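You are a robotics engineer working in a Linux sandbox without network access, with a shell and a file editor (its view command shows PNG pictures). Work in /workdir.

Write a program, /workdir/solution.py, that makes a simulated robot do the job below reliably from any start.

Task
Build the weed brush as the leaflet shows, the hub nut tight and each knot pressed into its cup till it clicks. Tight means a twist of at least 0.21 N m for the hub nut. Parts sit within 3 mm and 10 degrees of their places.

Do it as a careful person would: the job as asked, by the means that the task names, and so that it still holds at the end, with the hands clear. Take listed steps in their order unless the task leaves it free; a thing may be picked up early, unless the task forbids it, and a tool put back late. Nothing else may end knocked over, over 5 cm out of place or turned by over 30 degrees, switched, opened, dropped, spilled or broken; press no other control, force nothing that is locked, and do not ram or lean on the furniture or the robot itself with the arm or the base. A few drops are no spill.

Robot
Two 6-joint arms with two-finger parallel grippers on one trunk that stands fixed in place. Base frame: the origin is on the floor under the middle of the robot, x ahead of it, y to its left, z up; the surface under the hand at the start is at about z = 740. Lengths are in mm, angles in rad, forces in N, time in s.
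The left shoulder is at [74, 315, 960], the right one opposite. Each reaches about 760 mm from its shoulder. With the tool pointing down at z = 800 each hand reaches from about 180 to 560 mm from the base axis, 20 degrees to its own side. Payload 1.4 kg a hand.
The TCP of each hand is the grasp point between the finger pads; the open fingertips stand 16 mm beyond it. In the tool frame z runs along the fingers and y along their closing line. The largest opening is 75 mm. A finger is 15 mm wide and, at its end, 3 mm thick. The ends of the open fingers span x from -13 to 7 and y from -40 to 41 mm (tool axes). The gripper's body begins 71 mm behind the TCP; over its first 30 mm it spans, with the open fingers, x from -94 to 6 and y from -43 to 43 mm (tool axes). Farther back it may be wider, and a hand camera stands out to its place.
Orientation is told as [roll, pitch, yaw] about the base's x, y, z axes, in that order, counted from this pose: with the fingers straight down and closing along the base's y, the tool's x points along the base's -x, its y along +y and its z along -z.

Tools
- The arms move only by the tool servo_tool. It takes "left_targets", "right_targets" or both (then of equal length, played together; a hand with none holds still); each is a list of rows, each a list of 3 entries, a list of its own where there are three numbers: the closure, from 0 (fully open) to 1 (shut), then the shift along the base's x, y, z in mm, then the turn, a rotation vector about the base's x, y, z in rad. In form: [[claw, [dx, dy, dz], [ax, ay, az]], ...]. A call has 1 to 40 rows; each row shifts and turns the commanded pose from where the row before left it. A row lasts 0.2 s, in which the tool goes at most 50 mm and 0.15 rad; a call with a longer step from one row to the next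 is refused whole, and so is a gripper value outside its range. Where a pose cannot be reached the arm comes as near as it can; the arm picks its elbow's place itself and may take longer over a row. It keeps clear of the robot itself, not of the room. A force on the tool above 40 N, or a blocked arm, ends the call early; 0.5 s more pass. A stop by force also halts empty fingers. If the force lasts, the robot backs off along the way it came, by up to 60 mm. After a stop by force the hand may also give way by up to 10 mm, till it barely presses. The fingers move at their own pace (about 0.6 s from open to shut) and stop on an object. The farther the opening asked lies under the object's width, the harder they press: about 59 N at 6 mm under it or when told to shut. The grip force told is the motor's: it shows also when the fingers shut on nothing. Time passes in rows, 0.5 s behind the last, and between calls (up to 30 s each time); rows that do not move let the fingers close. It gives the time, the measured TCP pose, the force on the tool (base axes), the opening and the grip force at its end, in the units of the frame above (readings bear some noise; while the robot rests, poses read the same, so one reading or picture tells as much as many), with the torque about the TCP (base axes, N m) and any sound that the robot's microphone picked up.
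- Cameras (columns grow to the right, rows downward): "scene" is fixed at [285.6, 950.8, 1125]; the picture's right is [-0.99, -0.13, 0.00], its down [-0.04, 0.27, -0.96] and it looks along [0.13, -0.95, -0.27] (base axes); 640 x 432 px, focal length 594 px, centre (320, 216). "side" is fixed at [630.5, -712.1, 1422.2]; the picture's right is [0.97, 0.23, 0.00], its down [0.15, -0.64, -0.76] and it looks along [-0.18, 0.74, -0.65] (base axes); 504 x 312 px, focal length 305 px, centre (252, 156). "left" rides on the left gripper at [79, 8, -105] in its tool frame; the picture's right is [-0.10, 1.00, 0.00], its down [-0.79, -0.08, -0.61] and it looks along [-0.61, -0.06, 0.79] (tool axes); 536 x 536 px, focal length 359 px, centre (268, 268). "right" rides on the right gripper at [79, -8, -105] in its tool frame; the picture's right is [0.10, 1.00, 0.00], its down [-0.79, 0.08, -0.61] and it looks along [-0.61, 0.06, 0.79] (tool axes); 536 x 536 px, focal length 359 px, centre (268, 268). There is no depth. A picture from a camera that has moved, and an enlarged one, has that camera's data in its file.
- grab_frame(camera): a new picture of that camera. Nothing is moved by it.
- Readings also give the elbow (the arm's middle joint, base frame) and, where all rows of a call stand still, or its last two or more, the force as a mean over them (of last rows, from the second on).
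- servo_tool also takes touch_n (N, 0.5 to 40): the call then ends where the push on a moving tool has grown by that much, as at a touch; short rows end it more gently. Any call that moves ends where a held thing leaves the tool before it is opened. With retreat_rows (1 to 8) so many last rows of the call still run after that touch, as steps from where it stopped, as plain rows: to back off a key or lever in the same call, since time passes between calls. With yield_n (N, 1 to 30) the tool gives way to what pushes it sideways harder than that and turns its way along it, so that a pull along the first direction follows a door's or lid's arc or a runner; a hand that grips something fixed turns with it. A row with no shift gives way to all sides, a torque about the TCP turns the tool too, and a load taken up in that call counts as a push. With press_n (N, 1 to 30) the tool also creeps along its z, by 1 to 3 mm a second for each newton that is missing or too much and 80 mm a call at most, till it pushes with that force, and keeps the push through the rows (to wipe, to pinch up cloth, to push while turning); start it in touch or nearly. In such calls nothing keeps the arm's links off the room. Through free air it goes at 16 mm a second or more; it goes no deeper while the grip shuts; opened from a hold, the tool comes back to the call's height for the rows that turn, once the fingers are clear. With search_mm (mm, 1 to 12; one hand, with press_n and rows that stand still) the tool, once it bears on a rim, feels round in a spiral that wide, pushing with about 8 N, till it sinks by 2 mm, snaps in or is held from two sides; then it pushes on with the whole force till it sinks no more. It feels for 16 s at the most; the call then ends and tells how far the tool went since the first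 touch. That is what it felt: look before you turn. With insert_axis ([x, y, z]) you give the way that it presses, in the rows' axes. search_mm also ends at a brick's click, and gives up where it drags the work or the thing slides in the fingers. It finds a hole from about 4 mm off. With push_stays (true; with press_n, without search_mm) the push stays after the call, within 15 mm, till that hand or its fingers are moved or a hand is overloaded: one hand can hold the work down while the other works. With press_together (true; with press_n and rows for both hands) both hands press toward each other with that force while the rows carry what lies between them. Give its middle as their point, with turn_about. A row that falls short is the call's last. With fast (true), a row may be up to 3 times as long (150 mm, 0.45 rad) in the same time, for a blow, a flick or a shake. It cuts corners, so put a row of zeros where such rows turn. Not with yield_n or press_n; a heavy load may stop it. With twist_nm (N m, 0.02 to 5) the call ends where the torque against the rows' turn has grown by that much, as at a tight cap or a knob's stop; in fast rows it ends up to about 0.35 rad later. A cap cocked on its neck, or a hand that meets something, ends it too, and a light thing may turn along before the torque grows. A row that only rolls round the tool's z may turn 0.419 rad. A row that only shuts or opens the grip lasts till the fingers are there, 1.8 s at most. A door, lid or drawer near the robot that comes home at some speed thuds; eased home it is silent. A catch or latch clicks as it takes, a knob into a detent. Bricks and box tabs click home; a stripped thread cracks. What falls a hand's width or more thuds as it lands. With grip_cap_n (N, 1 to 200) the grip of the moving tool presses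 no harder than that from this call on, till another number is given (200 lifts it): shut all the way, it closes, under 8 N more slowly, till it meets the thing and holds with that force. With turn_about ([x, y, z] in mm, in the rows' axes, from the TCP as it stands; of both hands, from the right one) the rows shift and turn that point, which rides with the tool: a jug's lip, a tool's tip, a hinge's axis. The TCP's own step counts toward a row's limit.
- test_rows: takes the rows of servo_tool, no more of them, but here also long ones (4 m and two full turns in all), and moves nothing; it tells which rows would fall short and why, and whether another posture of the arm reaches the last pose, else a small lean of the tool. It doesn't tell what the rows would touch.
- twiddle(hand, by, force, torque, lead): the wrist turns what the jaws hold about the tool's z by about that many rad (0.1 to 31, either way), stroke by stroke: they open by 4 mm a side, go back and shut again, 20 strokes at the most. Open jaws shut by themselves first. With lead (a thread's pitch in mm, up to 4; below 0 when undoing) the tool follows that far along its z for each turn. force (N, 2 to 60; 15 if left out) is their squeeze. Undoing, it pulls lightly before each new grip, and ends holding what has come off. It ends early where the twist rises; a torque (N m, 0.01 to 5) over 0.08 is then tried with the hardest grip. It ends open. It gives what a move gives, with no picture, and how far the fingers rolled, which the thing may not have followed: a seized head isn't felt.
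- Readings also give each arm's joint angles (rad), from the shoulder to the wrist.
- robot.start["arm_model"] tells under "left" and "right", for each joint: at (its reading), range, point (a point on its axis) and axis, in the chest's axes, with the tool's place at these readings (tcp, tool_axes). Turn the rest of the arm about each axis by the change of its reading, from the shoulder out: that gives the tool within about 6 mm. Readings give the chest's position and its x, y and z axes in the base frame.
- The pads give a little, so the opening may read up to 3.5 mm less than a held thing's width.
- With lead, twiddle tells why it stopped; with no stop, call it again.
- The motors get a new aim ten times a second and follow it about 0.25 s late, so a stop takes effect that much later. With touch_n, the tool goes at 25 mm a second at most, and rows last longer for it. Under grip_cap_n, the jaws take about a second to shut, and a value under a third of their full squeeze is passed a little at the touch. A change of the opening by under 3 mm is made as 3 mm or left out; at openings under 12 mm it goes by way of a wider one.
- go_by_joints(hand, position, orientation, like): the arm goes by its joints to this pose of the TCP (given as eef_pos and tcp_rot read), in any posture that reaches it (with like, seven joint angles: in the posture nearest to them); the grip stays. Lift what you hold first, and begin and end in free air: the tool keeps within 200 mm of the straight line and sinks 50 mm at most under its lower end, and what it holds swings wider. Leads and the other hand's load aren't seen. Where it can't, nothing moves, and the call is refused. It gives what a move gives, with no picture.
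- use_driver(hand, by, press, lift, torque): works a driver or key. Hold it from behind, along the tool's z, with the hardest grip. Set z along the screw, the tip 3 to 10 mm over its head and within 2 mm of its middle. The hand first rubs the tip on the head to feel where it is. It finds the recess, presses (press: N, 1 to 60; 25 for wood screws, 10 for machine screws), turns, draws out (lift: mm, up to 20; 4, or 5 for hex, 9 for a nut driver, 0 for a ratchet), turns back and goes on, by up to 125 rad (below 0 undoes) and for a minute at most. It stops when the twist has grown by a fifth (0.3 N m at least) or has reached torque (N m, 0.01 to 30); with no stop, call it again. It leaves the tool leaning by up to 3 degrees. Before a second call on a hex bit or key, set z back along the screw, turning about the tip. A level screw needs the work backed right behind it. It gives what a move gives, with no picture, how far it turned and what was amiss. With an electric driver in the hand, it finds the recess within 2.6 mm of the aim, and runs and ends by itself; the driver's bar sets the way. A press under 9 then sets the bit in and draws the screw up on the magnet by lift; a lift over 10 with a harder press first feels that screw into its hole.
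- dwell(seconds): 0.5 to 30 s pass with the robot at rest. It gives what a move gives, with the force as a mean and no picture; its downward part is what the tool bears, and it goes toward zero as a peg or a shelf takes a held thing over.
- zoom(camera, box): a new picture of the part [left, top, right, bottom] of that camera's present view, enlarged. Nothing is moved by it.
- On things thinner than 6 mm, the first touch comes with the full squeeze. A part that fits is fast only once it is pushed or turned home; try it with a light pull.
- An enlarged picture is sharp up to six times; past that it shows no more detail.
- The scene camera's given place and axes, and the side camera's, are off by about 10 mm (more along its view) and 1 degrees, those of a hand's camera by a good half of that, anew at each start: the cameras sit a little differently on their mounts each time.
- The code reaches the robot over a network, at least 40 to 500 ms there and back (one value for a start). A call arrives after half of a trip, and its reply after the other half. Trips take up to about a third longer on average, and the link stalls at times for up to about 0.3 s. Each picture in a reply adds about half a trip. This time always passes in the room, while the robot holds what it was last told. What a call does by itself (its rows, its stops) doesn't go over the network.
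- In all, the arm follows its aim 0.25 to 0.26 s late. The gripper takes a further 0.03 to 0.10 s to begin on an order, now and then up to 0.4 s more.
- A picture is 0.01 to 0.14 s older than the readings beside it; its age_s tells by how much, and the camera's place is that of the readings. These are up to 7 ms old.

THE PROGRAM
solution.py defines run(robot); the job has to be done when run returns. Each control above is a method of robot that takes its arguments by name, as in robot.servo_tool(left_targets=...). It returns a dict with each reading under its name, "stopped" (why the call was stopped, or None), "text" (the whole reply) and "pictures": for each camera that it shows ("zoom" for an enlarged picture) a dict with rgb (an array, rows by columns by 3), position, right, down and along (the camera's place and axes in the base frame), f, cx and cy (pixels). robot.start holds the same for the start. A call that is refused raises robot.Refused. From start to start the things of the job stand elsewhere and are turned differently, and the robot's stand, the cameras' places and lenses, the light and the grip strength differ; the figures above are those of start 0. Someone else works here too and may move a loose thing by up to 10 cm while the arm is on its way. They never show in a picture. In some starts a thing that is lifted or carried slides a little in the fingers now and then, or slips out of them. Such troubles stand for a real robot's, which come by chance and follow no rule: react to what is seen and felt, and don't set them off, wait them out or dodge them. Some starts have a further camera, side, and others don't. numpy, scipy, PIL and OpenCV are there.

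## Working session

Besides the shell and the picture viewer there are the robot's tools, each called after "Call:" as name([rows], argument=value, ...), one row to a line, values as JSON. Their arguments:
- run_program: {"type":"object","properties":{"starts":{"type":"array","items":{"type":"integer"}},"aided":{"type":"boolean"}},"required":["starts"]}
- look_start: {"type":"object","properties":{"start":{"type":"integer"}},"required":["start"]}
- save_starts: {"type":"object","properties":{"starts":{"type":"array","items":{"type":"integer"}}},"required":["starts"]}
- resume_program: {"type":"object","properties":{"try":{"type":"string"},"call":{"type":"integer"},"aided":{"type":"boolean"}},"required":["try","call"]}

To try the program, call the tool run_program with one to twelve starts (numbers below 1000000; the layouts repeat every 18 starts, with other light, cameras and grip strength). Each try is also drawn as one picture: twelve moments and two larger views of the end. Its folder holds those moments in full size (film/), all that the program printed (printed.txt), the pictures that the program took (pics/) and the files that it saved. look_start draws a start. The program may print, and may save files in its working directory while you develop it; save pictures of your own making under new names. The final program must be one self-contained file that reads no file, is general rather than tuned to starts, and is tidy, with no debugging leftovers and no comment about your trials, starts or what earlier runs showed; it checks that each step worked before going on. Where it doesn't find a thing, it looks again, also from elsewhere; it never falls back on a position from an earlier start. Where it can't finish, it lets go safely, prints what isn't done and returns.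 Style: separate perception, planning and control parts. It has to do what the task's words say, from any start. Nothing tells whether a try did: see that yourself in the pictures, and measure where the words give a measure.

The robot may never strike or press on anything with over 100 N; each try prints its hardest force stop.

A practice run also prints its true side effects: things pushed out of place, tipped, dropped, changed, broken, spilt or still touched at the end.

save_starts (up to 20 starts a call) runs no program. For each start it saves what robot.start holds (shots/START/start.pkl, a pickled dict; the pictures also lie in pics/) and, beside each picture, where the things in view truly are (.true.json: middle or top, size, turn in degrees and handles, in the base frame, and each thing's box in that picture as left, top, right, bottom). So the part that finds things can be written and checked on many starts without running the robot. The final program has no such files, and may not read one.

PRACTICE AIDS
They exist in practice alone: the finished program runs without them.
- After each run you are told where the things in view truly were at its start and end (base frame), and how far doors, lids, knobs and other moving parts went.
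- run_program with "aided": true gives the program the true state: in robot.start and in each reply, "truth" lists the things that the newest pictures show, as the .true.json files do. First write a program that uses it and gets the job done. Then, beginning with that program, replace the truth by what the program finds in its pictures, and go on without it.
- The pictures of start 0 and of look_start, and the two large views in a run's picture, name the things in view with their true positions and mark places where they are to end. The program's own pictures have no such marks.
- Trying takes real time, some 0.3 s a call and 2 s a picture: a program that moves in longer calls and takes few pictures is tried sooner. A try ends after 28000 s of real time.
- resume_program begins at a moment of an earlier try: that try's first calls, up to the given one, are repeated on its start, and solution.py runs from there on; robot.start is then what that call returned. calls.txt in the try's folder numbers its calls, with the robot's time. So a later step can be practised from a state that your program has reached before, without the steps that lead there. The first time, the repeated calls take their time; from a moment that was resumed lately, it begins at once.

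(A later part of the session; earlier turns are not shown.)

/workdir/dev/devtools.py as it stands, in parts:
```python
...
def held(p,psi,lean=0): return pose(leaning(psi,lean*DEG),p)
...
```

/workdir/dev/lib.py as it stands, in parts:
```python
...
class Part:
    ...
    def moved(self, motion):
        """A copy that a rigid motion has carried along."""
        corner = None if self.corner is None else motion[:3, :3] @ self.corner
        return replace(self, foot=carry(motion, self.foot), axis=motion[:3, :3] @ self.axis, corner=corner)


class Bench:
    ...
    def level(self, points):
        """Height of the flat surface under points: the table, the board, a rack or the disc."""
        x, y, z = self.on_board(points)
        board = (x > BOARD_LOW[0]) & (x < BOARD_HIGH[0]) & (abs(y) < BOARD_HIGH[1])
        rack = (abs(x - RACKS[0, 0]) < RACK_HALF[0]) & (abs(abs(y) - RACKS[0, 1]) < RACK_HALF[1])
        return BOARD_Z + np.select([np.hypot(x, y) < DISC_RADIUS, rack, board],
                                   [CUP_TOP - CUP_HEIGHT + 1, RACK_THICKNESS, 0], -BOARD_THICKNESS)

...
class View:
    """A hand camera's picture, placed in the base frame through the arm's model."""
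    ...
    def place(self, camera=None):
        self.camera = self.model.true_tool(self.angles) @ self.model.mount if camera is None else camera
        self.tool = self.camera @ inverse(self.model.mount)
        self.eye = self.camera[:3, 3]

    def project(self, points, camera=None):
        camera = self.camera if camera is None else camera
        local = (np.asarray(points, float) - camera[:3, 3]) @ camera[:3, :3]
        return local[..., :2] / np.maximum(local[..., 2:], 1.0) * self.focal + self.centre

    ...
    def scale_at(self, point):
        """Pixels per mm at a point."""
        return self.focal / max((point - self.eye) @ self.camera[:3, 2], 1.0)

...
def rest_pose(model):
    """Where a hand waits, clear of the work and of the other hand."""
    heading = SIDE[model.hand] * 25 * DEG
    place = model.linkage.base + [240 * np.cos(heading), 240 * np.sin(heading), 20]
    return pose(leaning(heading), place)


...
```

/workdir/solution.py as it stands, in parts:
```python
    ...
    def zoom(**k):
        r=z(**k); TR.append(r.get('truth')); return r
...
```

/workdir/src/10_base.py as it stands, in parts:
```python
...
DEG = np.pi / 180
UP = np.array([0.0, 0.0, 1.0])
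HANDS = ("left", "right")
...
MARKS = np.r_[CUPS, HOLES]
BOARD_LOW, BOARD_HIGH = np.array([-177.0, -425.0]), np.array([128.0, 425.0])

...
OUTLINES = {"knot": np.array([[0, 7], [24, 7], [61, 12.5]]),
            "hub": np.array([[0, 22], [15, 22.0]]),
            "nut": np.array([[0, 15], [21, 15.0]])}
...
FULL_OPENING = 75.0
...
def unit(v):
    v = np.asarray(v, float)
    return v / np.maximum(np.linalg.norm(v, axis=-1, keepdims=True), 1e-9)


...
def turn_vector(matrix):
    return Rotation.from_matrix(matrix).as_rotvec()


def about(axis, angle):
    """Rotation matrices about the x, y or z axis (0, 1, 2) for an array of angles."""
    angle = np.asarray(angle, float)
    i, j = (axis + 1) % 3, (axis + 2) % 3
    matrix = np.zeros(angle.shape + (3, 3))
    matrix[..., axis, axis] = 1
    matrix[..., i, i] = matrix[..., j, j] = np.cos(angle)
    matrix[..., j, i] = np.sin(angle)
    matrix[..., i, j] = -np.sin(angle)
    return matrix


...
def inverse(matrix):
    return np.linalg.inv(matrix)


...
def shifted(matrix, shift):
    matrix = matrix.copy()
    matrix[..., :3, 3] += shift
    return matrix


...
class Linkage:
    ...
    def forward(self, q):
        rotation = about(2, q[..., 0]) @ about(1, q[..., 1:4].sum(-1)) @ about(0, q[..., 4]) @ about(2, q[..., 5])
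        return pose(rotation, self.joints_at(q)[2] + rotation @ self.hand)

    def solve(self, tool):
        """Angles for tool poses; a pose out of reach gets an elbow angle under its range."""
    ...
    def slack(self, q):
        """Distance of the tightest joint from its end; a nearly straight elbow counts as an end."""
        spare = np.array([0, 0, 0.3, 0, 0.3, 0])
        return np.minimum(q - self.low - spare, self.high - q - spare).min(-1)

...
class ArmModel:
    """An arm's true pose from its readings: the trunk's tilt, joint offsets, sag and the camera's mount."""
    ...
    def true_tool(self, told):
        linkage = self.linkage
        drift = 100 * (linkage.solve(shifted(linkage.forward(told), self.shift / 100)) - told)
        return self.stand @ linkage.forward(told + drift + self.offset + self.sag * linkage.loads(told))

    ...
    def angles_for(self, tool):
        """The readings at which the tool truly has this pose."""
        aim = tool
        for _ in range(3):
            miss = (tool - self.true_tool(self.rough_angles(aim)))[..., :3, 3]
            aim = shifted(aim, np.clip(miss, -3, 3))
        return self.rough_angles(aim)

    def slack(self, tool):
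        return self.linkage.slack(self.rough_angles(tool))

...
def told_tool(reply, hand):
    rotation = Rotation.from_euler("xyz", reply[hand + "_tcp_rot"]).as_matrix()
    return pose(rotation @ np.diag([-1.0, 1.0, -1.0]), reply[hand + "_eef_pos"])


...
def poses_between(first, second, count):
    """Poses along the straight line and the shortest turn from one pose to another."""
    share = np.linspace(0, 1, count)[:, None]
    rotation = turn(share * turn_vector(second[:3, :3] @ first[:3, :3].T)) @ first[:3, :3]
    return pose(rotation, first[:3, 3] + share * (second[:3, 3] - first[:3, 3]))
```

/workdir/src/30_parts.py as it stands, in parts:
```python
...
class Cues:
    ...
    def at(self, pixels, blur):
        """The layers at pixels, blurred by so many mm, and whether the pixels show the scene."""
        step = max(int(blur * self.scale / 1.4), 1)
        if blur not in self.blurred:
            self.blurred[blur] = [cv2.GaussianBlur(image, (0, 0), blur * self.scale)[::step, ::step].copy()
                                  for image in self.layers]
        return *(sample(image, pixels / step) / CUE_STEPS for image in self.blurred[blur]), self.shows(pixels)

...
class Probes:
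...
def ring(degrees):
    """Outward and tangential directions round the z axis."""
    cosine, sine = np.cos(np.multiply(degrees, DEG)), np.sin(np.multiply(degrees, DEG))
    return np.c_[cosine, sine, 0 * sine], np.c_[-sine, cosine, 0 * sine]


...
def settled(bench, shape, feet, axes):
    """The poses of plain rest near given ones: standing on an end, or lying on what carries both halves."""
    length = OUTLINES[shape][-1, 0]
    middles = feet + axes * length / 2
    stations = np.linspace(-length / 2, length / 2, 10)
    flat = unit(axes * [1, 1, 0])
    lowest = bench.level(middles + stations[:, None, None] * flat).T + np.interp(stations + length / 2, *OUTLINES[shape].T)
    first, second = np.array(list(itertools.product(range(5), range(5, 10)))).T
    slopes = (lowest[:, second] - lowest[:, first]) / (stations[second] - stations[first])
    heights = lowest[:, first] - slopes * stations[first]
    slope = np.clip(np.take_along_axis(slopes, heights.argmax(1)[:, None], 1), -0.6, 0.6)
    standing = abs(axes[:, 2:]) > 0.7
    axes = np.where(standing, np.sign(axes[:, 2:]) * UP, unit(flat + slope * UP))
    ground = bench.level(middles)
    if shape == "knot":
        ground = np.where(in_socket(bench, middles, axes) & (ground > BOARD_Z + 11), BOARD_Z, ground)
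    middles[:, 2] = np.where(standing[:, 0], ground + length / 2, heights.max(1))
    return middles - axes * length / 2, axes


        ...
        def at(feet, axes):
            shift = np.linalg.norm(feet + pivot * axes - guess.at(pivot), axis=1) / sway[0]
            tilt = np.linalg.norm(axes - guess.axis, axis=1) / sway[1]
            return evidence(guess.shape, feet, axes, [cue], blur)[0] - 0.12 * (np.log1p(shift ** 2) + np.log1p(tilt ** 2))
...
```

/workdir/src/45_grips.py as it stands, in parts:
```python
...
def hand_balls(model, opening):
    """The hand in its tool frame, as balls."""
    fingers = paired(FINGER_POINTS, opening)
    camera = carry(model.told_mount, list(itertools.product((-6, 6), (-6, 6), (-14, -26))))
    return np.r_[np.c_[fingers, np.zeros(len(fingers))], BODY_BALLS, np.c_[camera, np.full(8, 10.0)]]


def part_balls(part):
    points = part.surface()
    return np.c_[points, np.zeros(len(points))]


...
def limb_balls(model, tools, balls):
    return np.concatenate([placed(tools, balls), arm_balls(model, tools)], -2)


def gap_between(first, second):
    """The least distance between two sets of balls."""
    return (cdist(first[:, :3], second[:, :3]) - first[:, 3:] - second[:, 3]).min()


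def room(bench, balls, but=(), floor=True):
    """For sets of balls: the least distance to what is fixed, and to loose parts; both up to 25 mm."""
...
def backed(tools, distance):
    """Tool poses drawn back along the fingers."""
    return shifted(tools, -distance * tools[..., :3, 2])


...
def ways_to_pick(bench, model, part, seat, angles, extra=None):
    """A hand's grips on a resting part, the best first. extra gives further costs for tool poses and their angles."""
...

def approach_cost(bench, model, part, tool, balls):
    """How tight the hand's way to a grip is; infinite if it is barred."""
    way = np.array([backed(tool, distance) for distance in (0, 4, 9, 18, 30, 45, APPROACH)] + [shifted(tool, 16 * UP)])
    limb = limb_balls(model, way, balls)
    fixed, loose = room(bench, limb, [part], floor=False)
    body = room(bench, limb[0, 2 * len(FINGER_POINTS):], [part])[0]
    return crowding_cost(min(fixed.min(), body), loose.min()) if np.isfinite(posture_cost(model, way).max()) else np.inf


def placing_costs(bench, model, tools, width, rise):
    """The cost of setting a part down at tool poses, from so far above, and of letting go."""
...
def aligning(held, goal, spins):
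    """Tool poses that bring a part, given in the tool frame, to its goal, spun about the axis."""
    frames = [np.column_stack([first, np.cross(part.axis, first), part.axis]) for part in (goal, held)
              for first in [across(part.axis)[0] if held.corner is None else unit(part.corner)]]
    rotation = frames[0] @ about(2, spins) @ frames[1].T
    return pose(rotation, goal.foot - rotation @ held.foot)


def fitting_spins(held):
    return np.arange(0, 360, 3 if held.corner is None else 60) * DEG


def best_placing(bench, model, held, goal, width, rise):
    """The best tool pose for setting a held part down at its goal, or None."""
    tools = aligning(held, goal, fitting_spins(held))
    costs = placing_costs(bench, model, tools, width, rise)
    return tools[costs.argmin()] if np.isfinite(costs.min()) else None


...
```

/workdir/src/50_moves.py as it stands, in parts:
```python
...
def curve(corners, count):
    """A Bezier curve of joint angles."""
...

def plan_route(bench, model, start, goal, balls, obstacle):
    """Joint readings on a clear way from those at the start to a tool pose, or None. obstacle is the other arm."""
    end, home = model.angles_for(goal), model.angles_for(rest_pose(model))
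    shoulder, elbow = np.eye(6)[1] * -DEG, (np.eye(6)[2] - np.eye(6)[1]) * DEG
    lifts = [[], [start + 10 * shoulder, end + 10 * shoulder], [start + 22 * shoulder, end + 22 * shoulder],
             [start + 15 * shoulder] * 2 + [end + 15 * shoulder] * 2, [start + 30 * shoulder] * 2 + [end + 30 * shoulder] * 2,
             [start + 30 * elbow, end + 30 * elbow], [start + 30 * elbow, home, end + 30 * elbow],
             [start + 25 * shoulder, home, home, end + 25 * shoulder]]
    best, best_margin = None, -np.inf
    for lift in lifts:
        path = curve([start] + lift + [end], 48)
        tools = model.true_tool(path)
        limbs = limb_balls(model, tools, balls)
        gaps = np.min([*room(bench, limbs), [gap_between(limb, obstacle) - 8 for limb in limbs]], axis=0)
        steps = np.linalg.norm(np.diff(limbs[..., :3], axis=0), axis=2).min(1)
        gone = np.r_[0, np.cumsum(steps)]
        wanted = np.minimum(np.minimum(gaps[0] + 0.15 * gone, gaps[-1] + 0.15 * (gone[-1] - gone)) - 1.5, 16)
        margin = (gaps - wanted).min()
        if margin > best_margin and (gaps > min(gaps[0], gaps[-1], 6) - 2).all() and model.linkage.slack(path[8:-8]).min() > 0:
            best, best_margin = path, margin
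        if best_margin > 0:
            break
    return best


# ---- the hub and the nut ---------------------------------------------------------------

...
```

```bash
cd /workdir && python3 - <<'E'
p='src/10_base.py'; s=open(p).read()
s=s.replace("np.array([-177.0, -425.0])","np.array([-180.0, -425.0])")
open(p,'w').write(s)
p='src/30_parts.py'; s=open(p).read()
s=s.replace('''    ground = bench.level(middles)
    if shape == "knot":''','''    ground = bench.level(middles + 0.7 * OUTLINES[shape][0, 1] * ring(np.arange(0, 360, 60))[0][:, None]).max(0)
    if shape == "knot":''')
open(p,'w').write(s)

p='src/45_grips.py'; s=open(p).read()
s=s.replace('''def approach_cost(''','''def renewed_grip(bench, model, part, grip):
    """The best grip near a planned one on a part that has been seen anew, or None."""
    def straying(tools, _):
        turned = turn_between(tools, grip.tool) / DEG
        return np.where(turned < 30, (turned / 12) ** 2, np.inf)

    return next(iter(ways_to_pick(bench, model, part, grip.seat, [grip.angle], straying)), None)


def approach_cost(''')
s=s.replace('''def best_placing(bench, model, held, goal, width, rise):
    """The best tool pose for setting a held part down at its goal, or None."""
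    tools = aligning(held, goal, fitting_spins(held))
    costs = placing_costs(bench, model, tools, width, rise)
    return tools[costs.argmin()] if np.isfinite(costs.min()) else None
''','''def best_placing(bench, model, held, goal, width, rise, near=None):
    """The best tool pose for setting a held part down at its goal, or None. near is a pose to keep to."""
    tools = aligning(held, goal, fitting_spins(held))
    costs = placing_costs(bench, model, tools, width, rise)
    if near is not None:
        costs += (turn_between(tools, near) / (3 * DEG)) ** 2
    return tools[costs.argmin()] if np.isfinite(costs.min()) else None


def between_pads(part, seat):
    """A part's pose in the tool frame after the pads have centred it and turned it into their plane."""
    axis = unit(part.axis * [1, 0, 1])
    corner = None if part.corner is None else unit(part.corner - axis * (part.corner @ axis))
    return replace(part, foot=part.at(seat.height) * [1, 0, 1] - seat.height * axis, axis=axis, corner=corner)
''')
open(p,'w').write(s)
p='src/10_base.py'; s=open(p).read()
s=s.replace('''def about(axis, angle):''','''def turn_between(first, second):
    """The angles between poses' orientations."""
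    return np.arccos(np.clip(((first[..., :3, :3] * second[..., :3, :3]).sum((-1, -2)) - 1) / 2, -1, 1))


def about(axis, angle):''')
open(p,'w').write(s)

p='src/50_moves.py'; s=open(p).read()
a=s.index("def plan_route("); b=s.index("# ---- the hub and the nut")
s=s[:a]+'''def ways_out(model, angles):
    """Joint readings toward which a route may first leave a pose, from the least to the most roundabout."""
    tool = model.true_tool(angles)
    shoulder, elbow = -np.eye(6)[1] * DEG, np.eye(6)[2] * DEG
    ways = [model.angles_for(aside) if model.slack(aside) > 0 else angles + lift * shoulder
            for aside, lift in ((shifted(tool, 55 * UP), 8), (shifted(tool, 110 * UP), 16), (shifted(backed(tool, 70), 50 * UP), 20))]
    return ways + [angles + 26 * shoulder, angles + 35 * shoulder + 22 * elbow]


def plan_route(bench, model, start, goal, balls, obstacle):
    """Joint readings on a clear way from those at the start to a tool pose, or None. obstacle is the other arm."""
    end, home = model.angles_for(goal), model.angles_for(rest_pose(model))
    outs, ins = ways_out(model, start), ways_out(model, end)
    detours = [[]] + [[outs[first]] * count + middle + [ins[last]] * count for first, last, count, middle in (
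        (0, 0, 1, []), (1, 1, 1, []), (1, 1, 2, []), (2, 2, 2, []), (1, 2, 2, []), (2, 1, 2, []), (3, 3, 2, []),
        (1, 1, 3, []), (4, 4, 2, []), (1, 1, 3, [home] * 2), (2, 2, 2, [home] * 3), (4, 4, 2, [home] * 3))]
    best, best_margin = None, -np.inf
    for detour in detours:
        path = curve([start] + detour + [end], 48)
        limbs = limb_balls(model, model.true_tool(path), balls)
        gaps = np.min([*room(bench, limbs), [gap_between(limb[::2], obstacle) - 10 for limb in limbs]], axis=0)
        gone = np.r_[0, np.cumsum(np.linalg.norm(np.diff(limbs[..., :3], axis=0), axis=2).min(1))]
        wanted = np.minimum(np.minimum(gaps[0] + 0.15 * gone, gaps[-1] + 0.15 * (gone[-1] - gone)) - 2, 16)
        margin = (gaps - wanted).min()
        if margin > best_margin and (gaps > np.minimum(wanted, 6) - 2).all() and model.linkage.slack(path[8:-8]).min() > 0:
            best, best_margin = path, margin
        if best_margin > 0:
            break
    return best


'''+s[b:]
open(p,'w').write(s)
E
cat > src/60_control.py <<'E'

# ======================================================================================
# Control: moving the hands and taking pictures
# ======================================================================================

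STILL = [0.0, 0.0, 0.0]
ROW_TIME = 0.2
FRICTION_LAG = np.array([0.07, 0.32, 0.19, 0.11, 0.03, 0.18]) * DEG


class Trouble(Exception):
    """A step that did not work out."""


class Rig:
    """The robot, its latest readings and its two hands."""

    def __init__(self, robot):
        self.robot, self.reply = robot, robot.start
        self.hands = {name: Hand(self, name) for name in HANDS}
        self.clicks = 0

    def servo(self, rows, **options):
        """Plays rows, given by hand name, in as many calls as they need; tells why they were stopped, if they were."""
        length = max(len(part) for part in rows.values())
        for first in range(0, length, 40):
            targets = {name + "_targets": (part + [[part[-1][0], STILL, STILL]] * (length - len(part)))[first:first + 40]
                       for name, part in rows.items()}
            try:
                self.reply = self.robot.servo_tool(**targets, **options)
            except self.robot.Refused as refusal:
                raise Trouble(f"a move was refused: {refusal}") from refusal
            self.clicks += "snap" in self.reply["text"]
            if self.reply["stopped"]:
                return self.reply["stopped"]
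        return None


class Hand:
    """One arm, commanded in true poses, and what it holds."""

    def __init__(self, rig, name):
        self.rig, self.name = rig, name
        self.model = ArmModel(name, rig.reply)
        self.closure = 0.0
        self.lag = np.zeros(6)
        self.held = None     # a part, in the tool frame
        self.seat = None
        self.lost = None     # the part that last left the fingers, where it did so

    def reading(self, key):
        return self.rig.reply[f"{self.name}_{key}"]

    @property
    def angles(self):
        return self.model.linkage.solve(told_tool(self.rig.reply, self.name))

    @property
    def tool(self):
        return self.model.true_tool(self.angles)

    @property
    def opening(self):
        return self.reading("grip_width")

    @property
    def part(self):
        """The held part in the base frame."""
        return self.held.moved(self.tool)

    @property
    def balls(self):
        own = hand_balls(self.model, max(self.opening, FULL_OPENING * (1 - self.closure)))
        return np.r_[part_balls(self.held), own] if self.held else own

    @property
    def limb(self):
        return limb_balls(self.model, self.tool, self.balls)

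    # ---- moves

    def play(self, rows, **options):
        """Plays rows and checks that nothing went amiss; tells whether a twist stopped them."""
        stopped = self.rig.servo({self.name: rows}, **options)
        if self.held and self.opening < self.seat.width - 10:
            self.lost, self.held = self.part, None
            raise Trouble(f"the {self.lost.name} slipped out of the {self.name} hand")
        if stopped and not ("twist_nm" in options and "torque" in stopped):
            raise Trouble(f"the {self.name} hand was stopped: {stopped}")
        return bool(stopped)

    def still(self, count):
        return [[self.closure, STILL, STILL]] * count

    def led(self, path):
        """A path with each joint aimed ahead by as much as friction makes it trail."""
        lags = [self.lag]
        for step in np.diff(path, axis=0):
            lags.append(np.clip(lags[-1] + 4 * step, -FRICTION_LAG, FRICTION_LAG))
        self.lag = lags[-1]
        return path + lags

    def rows(self, path, speed=1.0):
        """Eased rows along a fine path of joint readings that begins where the arm is."""
        linkage = self.model.linkage
        poses = linkage.forward(path)
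        shifts = np.linalg.norm(np.diff(poses[:, :3, 3], axis=0), axis=1)
        effort = np.max([shifts / 42, turn_between(poses[1:], poses[:-1]) / 0.135,
                         np.abs(np.diff(path, axis=0)).max(1) / (9 * DEG)], axis=0)
        effort = np.r_[0, np.cumsum(effort / speed + 1e-6)]
        for count in itertools.count(int(np.ceil(effort[-1]))):
            pace = np.minimum(np.minimum(0.5 * (1 + np.arange(count)), 0.3 * (count - np.arange(count))), 1)
            if pace.sum() >= effort[-1]:
                break
        stops = np.r_[0, np.cumsum(pace)] * effort[-1] / pace.sum()
        poses = linkage.forward(self.led(np.stack([np.interp(stops, effort, joint) for joint in path.T], 1)))
        return [[self.closure, (b[:3, 3] - a[:3, 3]).tolist(), turn_vector(b[:3, :3] @ a[:3, :3].T).tolist()]
                for a, b in zip(poses, poses[1:])]

    def follow(self, path, speed=1.0, rest=0, **options):
        return self.play(self.rows(path, speed) + self.still(rest), **options)

    def swing_path(self, *goals):
        """Joint readings along straight runs in joint space through true poses."""
        corners = [self.angles] + [self.model.angles_for(goal) for goal in goals]
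        return np.concatenate([np.linspace(a, b, 25) for a, b in zip(corners, corners[1:])])

    def swing(self, *goals, **options):
        return self.follow(self.swing_path(*goals), **options)

    def trace(self, tools, **options):
        """Moves along closely spaced true poses that begin about where the tool is."""
        path = self.model.angles_for(tools)
        return self.follow(path + (self.angles - path[0]) * np.linspace(1, 0, len(path))[:, None], **options)

    def line(self, *goals, **options):
        """Moves the TCP along straight lines through true poses."""
        corners = [self.tool, *goals]
        return self.trace(np.concatenate([poses_between(a, b, 25) for a, b in zip(corners, corners[1:])]), **options)

    def settle(self, goal, tolerance=0.9, tries=2):
        """Takes out what the soft joints have left between the tool and its goal."""
        for attempt in range(tries):
            tool = self.tool
            if np.linalg.norm(goal[:3, 3] - tool[:3, 3]) < tolerance and turn_between(goal, tool) < tolerance * DEG:
                break
            self.line(poses_between(tool, goal, 11)[10 if attempt == 0 else 7])

    def pressing(self, force):
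        """The options by which a move pushes truly straight down."""
        ends = self.model.linkage.forward(self.model.angles_for(np.array([self.tool, shifted(self.tool, -3 * UP)])))
        return {"press_n": force, "insert_axis": unit(ends[1, :3, 3] - ends[0, :3, 3]).tolist()}

    def press(self, force, seconds):
        self.play(self.still(round(seconds / ROW_TIME)), **self.pressing(force))

    # ---- the fingers

    def set_opening(self, width):
        """The opening that the next rows ask for."""
        self.closure = float(np.clip(1 - width / FULL_OPENING, 0, 1))

    def grip(self, width):
        self.set_opening(width)
        self.play(self.still(2))

    def take(self, part, seat):
        """Shuts the fingers on a part; tells whether they hold it by that seat."""
        self.grip(0)
        if not -4 < self.opening - seat.width < 1.5:
            return False
        self.held, self.seat = between_pads(part.moved(inverse(self.tool)), seat), seat
        return True

    def release(self, spare=10):
        """Opens the fingers; gives the part where they leave it."""
        part, self.held = self.part, None
        self.grip(self.seat.width + spare)
        return part

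    # ---- the camera

    def look(self):
        picture = self.rig.robot.grab_frame(camera=self.name)["pictures"][self.name]
        return View(picture, self.model, self.opening)

    def look_closely(self, points, margin):
        """An enlarged picture that holds points, with a margin in mm round them."""
        view = View(self.rig.robot.start["pictures"][self.name], self.model, self.opening)
        view.place(self.tool @ self.model.mount)
        points = np.reshape(points, (-1, 3))
        pixels = view.project(points)
        spare = margin * max(view.scale_at(point) for point in points)
        half = np.clip(np.ptp(pixels, axis=0).max() / 2 + spare, view.size[0] / 12, view.size[0] / 2)
        middle = np.clip((pixels.min(0) + pixels.max(0)) / 2, half, view.size - half)
        box = [int(round(edge)) for edge in np.r_[middle - half, middle + half]]
        return View(self.rig.robot.zoom(camera=self.name, box=box)["pictures"]["zoom"], self.model, self.opening)
E
grep -h "stopped\|twist\|heard" runs/01[2-7]*/out.txt | cut -c1-420 | sort -u | head -20
```

```text
  #1 t=288.8  r[17] p=[502.1, 28.8, 801.9] F=[0.4, -0.6, -0.3] w=28.4/54.7 {'twist_nm': 0.15}  
  #11 t=311.9  r[17] p=[499.9, 28.8, 802.1] F=[0.2, -0.7, 1.0] w=29.0/55.5 {'twist_nm': 0.15}  
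  #16 t=322.6  r[17] p=[499.4, 29.9, 800.3] F=[5.2, 4.0, 0.3] w=28.7/54.9 {'twist_nm': 0.15}  
  #17 t=201.9  r[18] p=[502.0, 28.3, 804.3] F=[0.0, 0.0, 3.8] w=28.7/54.7 {'twist_nm': 0.3}  
  #21 t=334.8  r[17] p=[502.1, 29.2, 805.1] F=[-1.3, 0.2, -0.2] w=28.7/54.7 {'twist_nm': 0.15}  
  #23 t=212.8  r[18] p=[503.0, 28.3, 801.4] F=[-1.1, 0.5, 0.4] w=28.7/55.3 {'twist_nm': 0.3}  
  #26 t=345.8  r[17] p=[501.2, 28.0, 796.6] F=[0.9, 0.1, -0.8] w=29.0/54.2 {'twist_nm': 0.15}  
  #29 t=223.6  r[18] p=[501.2, 28.7, 801.0] F=[-0.3, 0.3, 1.2] w=28.7/54.5 {'twist_nm': 0.3}  
  #31 t=356.9  r[17] p=[501.2, 28.7, 803.5] F=[-1.0, -1.7, 0.5] w=29.0/55.3 {'twist_nm': 0.15}  
  #35 t=234.4  r[18] p=[500.8, 28.3, 800.5] F=[-1.1, -0.8, 0.7] w=28.7/55.1 {'twist_nm': 0.3}  
  #36 t=367.4  r[17] p=[500.7, 28.6, 798.8] F=[-0.2, -0.5, 0.1] w=28.7/54.9 {'twist_nm': 0.15}  
  #41 t=245.3  r[18] p=[500.0, 28.8, 799.5] F=[-1.0, -1.0, 0.1] w=29.0/55.2 {'twist_nm': 0.3}  
  #41 t=378.7  r[17] p=[499.8, 28.7, 800.0] F=[-1.5, -0.7, 1.2] w=28.7/55.1 {'twist_nm': 0.15}  
  #46 t=389.2  r[17] p=[501.3, 29.2, 801.1] F=[0.1, 0.0, 1.6] w=28.7/54.6 {'twist_nm': 0.15}  
  #47 t=256.6  r[18] p=[500.9, 28.3, 800.7] F=[0.0, -0.2, -0.2] w=28.7/54.9 {'twist_nm': 0.3}  
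  #51 t=400.9  r[17] p=[500.8, 28.4, 800.1] F=[-1.5, -0.8, 0.1] w=28.7/55.0 {'twist_nm': 0.15}  
  #53 t=267.4  r[18] p=[500.5, 29.1, 801.1] F=[0.1, -0.8, 0.6] w=28.7/55.1 {'twist_nm': 0.3}  
  #56 t=412.6  r[17] p=[501.1, 28.7, 799.7] F=[-0.8, -1.2, 0.6] w=29.0/54.9 {'twist_nm': 0.15}  
  #59 t=278.3  r[18] p=[499.6, 29.3, 798.5] F=[-0.7, -0.6, 0.3] w=29.0/54.5 {'twist_nm': 0.3}  
  #6 t=301.0  r[17] p=[500.3, 29.7, 803.5] F=[-1.8, -2.4, 0.9] w=29.0/54.9 {'twist_nm': 0.15}  
```

```bash
cd /workdir && tail -25 runs/016_start3/out.txt | cut -c1-500; echo; cut -c1-400 runs/017_start3/out.txt | head -30; grep -h "snap" runs/*/out.txt | cut -c1-500 | head -3; grep -h "press_n" runs/*/out.txt | cut -c1-330 | head -20
```

```text
  #64 t=428.6  r[17] p=[504.3, 25.7, 802.0] F=[-0.6, 0.1, -0.7] w=43.8/0.0   
  #65 t=429.8  r[2] p=[505.2, 25.6, 801.6] F=[1.2, 0.7, 1.3] w=28.7/55.3   
  #66 t=433.2  r[17] p=[499.8, 28.7, 800.4] F=[2.1, 1.3, 2.4] w=28.7/55.1 {'twist_nm': 0.15} stopped in row 14 (right hand): the torque grew by the amount asked; the commanded pose is now the measured one ['stopped in row 14 (right hand): the torque grew by the amount asked; the commanded pose is now the measured one']
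turned {'name': 'hub nut', 'centre': [503.0, 30.0, 784.0], 'yaw': 87.0, 'tilt': 0} [504.56  29.77 790.89] [0.16, 0.04, -0.03] [2.1, 1.3, 2.4]
time_s: 433.2
left_eef_pos: [281.5, 392.0, 987.7]
left_tcp_rot: [0.007, 0.059, 0.431]
left_wrist_force: [1.4, 0.8, 0.3]
left_moment: [-0.02, -0.02, 0.01]
left_grip_width: 57.7
left_finger_force: 0.0
left_joint angles: [-0.396, 0.099, 0.0, 1.703, 1.4, 1.576, 0.035]
left_elbow: [102.1, 317.8, 1223.2]
right_eef_pos: [499.8, 28.7, 800.4]
right_tcp_rot: [0.007, -0.405, -0.054]
right_wrist_force: [2.1, 1.3, 2.4]
right_moment: [0.16, 0.04, -0.03]
right_grip_width: 28.7
right_finger_force: 55.1
right_joint angles: [0.67, 1.114, 0.0, 0.841, 0.873, 1.829, 0.681]
right_elbow: [260.9, -139.9, 1077.1]
right joints allow a turn about the tool's z of: [1.396, -2.793]
chest position: [0.0, -0.1, 960.1]
chest axes: [[1.0, 0.0, 0.0], [0.0, 1.0, 0.0], [0.0, 0.0, 1.0]]
stopped in row 14 (right hand): the torque grew by the amount asked; the commanded pose is now the measured one

start -41.6 [('drive hub', [503.0, 30.0, 766.0], -148.0), ('hub nut', [503.0, 30.0, 784.0], 87.0)] [0.1, 0.02, -0.04] [0.1, 1.0, 1.6]
  #2 t=435.0  r[2] p=[500.1, 28.6, 799.8] F=[0.9, 0.4, 0.4] w=43.8/0.2   
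  #3 t=438.8  r[16] p=[503.9, 26.4, 803.8] F=[-1.2, -0.5, -0.4] w=43.8/0.0   
  #4 t=440.0  r[2] p=[505.1, 26.8, 803.7] F=[-2.0, -0.2, 0.5] w=28.4/55.1   
gripped 50.2 [('drive hub', [503.0, 30.0, 766.0], -148.0), ('hub nut', [503.0, 30.0, 784.0], 87.0)] [0.03, -0.23, -0.07] [-2.0, -0.2, 0.5]
  #6 t=442.1  r[7] p=[504.1, 27.3, 803.8] F=[0.0, 0.1, 0.9] w=28.4/55.1 {'turn_about': [0.3146546013456892, 4.260370876525414, -9.041583515972523]}  
turned 45.9 [('drive hub', [503.0, 30.0, 766.0], -148.0), ('hub nut', [503.0, 30.0, 784.0], 83.0)] [0.0, -0.18, 0.12] [0.0, 0.1, 0.9]
  #8 t=444.2  r[7] p=[503.9, 27.3, 803.6] F=[-0.4, -0.8, 1.9] w=28.4/54.6 {'turn_about': [0.6319989908836187, 4.2555051360671845, -9.02725059541541]}  
turned 40.7 [('drive hub', [503.0, 30.0, 766.0], -148.0), ('hub nut', [503.0, 30.0, 784.0], 79.0)] [-0.02, -0.19, 0.3] [-0.4, -0.8, 1.9]
  #10 t=446.3  r[7] p=[503.4, 27.5, 803.2] F=[0.5, 0.0, 1.1] w=28.4/54.6 {'turn_about': [1.0209490577033862, 4.225272093761252, -9.005816939914833]}  
turned 35.0 [('drive hub', [503.0, 30.0, 766.0], -149.0), ('hub nut', [503.0, 30.0, 784.0], 75.0)] [-0.07, -0.14, 0.39] [0.5, 0.0, 1.1]
  #12 t=448.4  r[7] p=[503.2, 28.7, 803.0] F=[0.7, -0.3, 1.6] w=28.7/54.9 {'turn_about': [1.5180314511828266, 4.138268722560459, -8.976096729263649]}  
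turned 28.5 [('drive hub', [504.0, 31.0, 766.0], -154.0), ('hub nut', [504.0, 31.0, 784.0], 70.0)] [0.02, -0.15, 0.34] [0.7, -0.3, 1.6]
  #14 t=450.6  r[7] p=[503.8, 29.2, 802.9] F=[1.1, -0.5, 0.7] w=28.7/55.1 {'turn_about': [2.002996988242742, 3.958242672759294, -8.962160342720825]}  
turned 23.0 [('drive hub', [504.0, 32.0, 766.0], -158.0), ('hub nut', [504.0, 32.0, 784.0], 65.0)] [-0.04, -0.15, 0.37] [1.1, -0.5, 0.7]
  #16 t=452.7  r[7] p=[502.3, 27.6, 802.9] F=[1.1, 0.4, 1.0] w=28.7/55.0 {'turn_about': [2.3920707250827347, 3.843592577147593, -8.916546065999887]}  
turned 16.6 [('drive hub', [503.0, 30.0, 766.0], -164.0), ('hub nut', [503.0, 30.0, 784.0], 60.0)] [-0.09, -0.05, 0.42] [1.1, 0.4, 1.0]
  #18 t=454.8  r[7] p=[501.2, 27.4, 802.6] F=[1.7, -0.5, 0.8] w=28.7/55.6 {'turn_about': [2.7806249199428152, 3.539541744342225, -8.929712721843398]}  
turned 10.6 [('drive hub', [503.0, 30.0, 766.0], -168.0), ('hub nut', [503.0, 30.0, 784.0], 55.0)] [0.0, 0.02, 0.39] [1.7, -0.5, 0.8]
  #20 t=456.9  r[7] p=[500.5, 27.8, 802.4] F=[1.5, 0.4, 0.3] w=28.7/55.0 {'turn_about': [3.1407488376478163, 3.247312662073911, -8.921359605662598]}  
turned 4.7 [('drive hub', [502.0, 30.0, 766.0], -172.0), ('hub nut', [502.0, 30.0, 784.0], 50.0)] [-0.03, 0.05, 0.37] [1.5, 0.4, 0.3]
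  #22 t=459.1  r[7] p=[500.9, 27.9, 802.2] F=[-0.1, -2.0, -0.1] w=29.0/54.7 {'turn_about': [3.4491468962090144, 2.901882901413451, -8.92650330839887]}  
turned -1.5 [('drive hub', [503.0, 30.0, 766.0], -177.0), ('hub nut', [503.0, 30.0, 784.0], 46.0)] [0.01, 0.06, 0.4] [-0.1, -2.0, -0.1]
  #24 t=461.2  r[7] p=[501.1, 28.3, 802.1] F=[0.6, -1.1, -0.6] w=29.0/54.9 {'turn_about': [3.7742738006671095, 2.5717903995002676, -8.896108779608987]}  
turned -7.3 [('drive hub', [503.0, 30.0, 766.0], -178.0), ('hub nut', [503.0, 30.0, 784.0], 44.0)] [-0.06, -0.02, 0.41] [0.6, -1.1, -0.6]
  #26 t=463.3  r[7] p=[501.4, 28.8, 801.9] F=[0.3, -0.3, 0.4] w=28.7/54.8 {'turn_about': [4.0218208204182995, 2.1771047540388997, -8.892984435969236]}  
turned -14.4 [('drive hub', [503.0, 30.0, 766.0], -178.0), ('hub nut', [503.0, 30.0, 784.0], 43.0)] [-0.08, -0.01, 0.26] [0.3, -0.3, 0.4]
  #28 t=465.4  r[7] p=[501.1, 28.7, 801.8] F=[-0.2, -0.8, 1.3] w=28.4/55.2 {'turn_about': [4.2856389639523265, 1.720797026821626, -8.86973259253826]}  
turned -20.0 [('drive hub', [503.0, 30.0, 766.0], -178.0), ('hub nut', [503.0, 30.0, 784.0], 43.0)] [0.0, -0.03, 0.3] [-0.2, -0.8, 1.3]
  #5 t=209.1  l[10] p=[457.8, 63.7, 818.4] F=[1.4, -0.5, 16.0] w=22.3/54.5 {'press_n': 16, 'insert_axis': [0, 0, -1]}  ['heard: snap']
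  #1 t=203.6  l[10] p=[457.8, 63.6, 820.2] F=[1.4, 0.4, 7.7] w=22.3/55.2 {'press_n': 8, 'insert_axis': [0, 0, -1]}  
  #3 t=206.3  l[10] p=[457.1, 62.9, 819.8] F=[2.6, -1.4, 11.6] w=22.3/54.7 {'press_n': 12, 'insert_axis': [0, 0, -1]}  
  #5 t=209.1  l[10] p=[457.8, 63.7, 818.4] F=[1.4, -0.5, 16.0] w=22.3/54.5 {'press_n': 16, 'insert_axis': [0, 0, -1]}  ['heard: snap']
  #7 t=211.8  l[10] p=[458.0, 63.5, 817.6] F=[-1.4, 0.7, 18.4] w=22.3/54.5 {'press_n': 20, 'insert_axis': [0, 0, -1]}  
  #9 t=214.5  l[10] p=[458.0, 63.6, 817.2] F=[-2.4, 2.0, 23.5] w=22.0/55.4 {'press_n': 25, 'insert_axis': [0, 0, -1]}  
  #11 t=217.2  l[10] p=[458.2, 63.6, 816.5] F=[-1.7, 1.8, 29.3] w=22.3/55.0 {'press_n': 30, 'insert_axis': [0, 0, -1]}  
```

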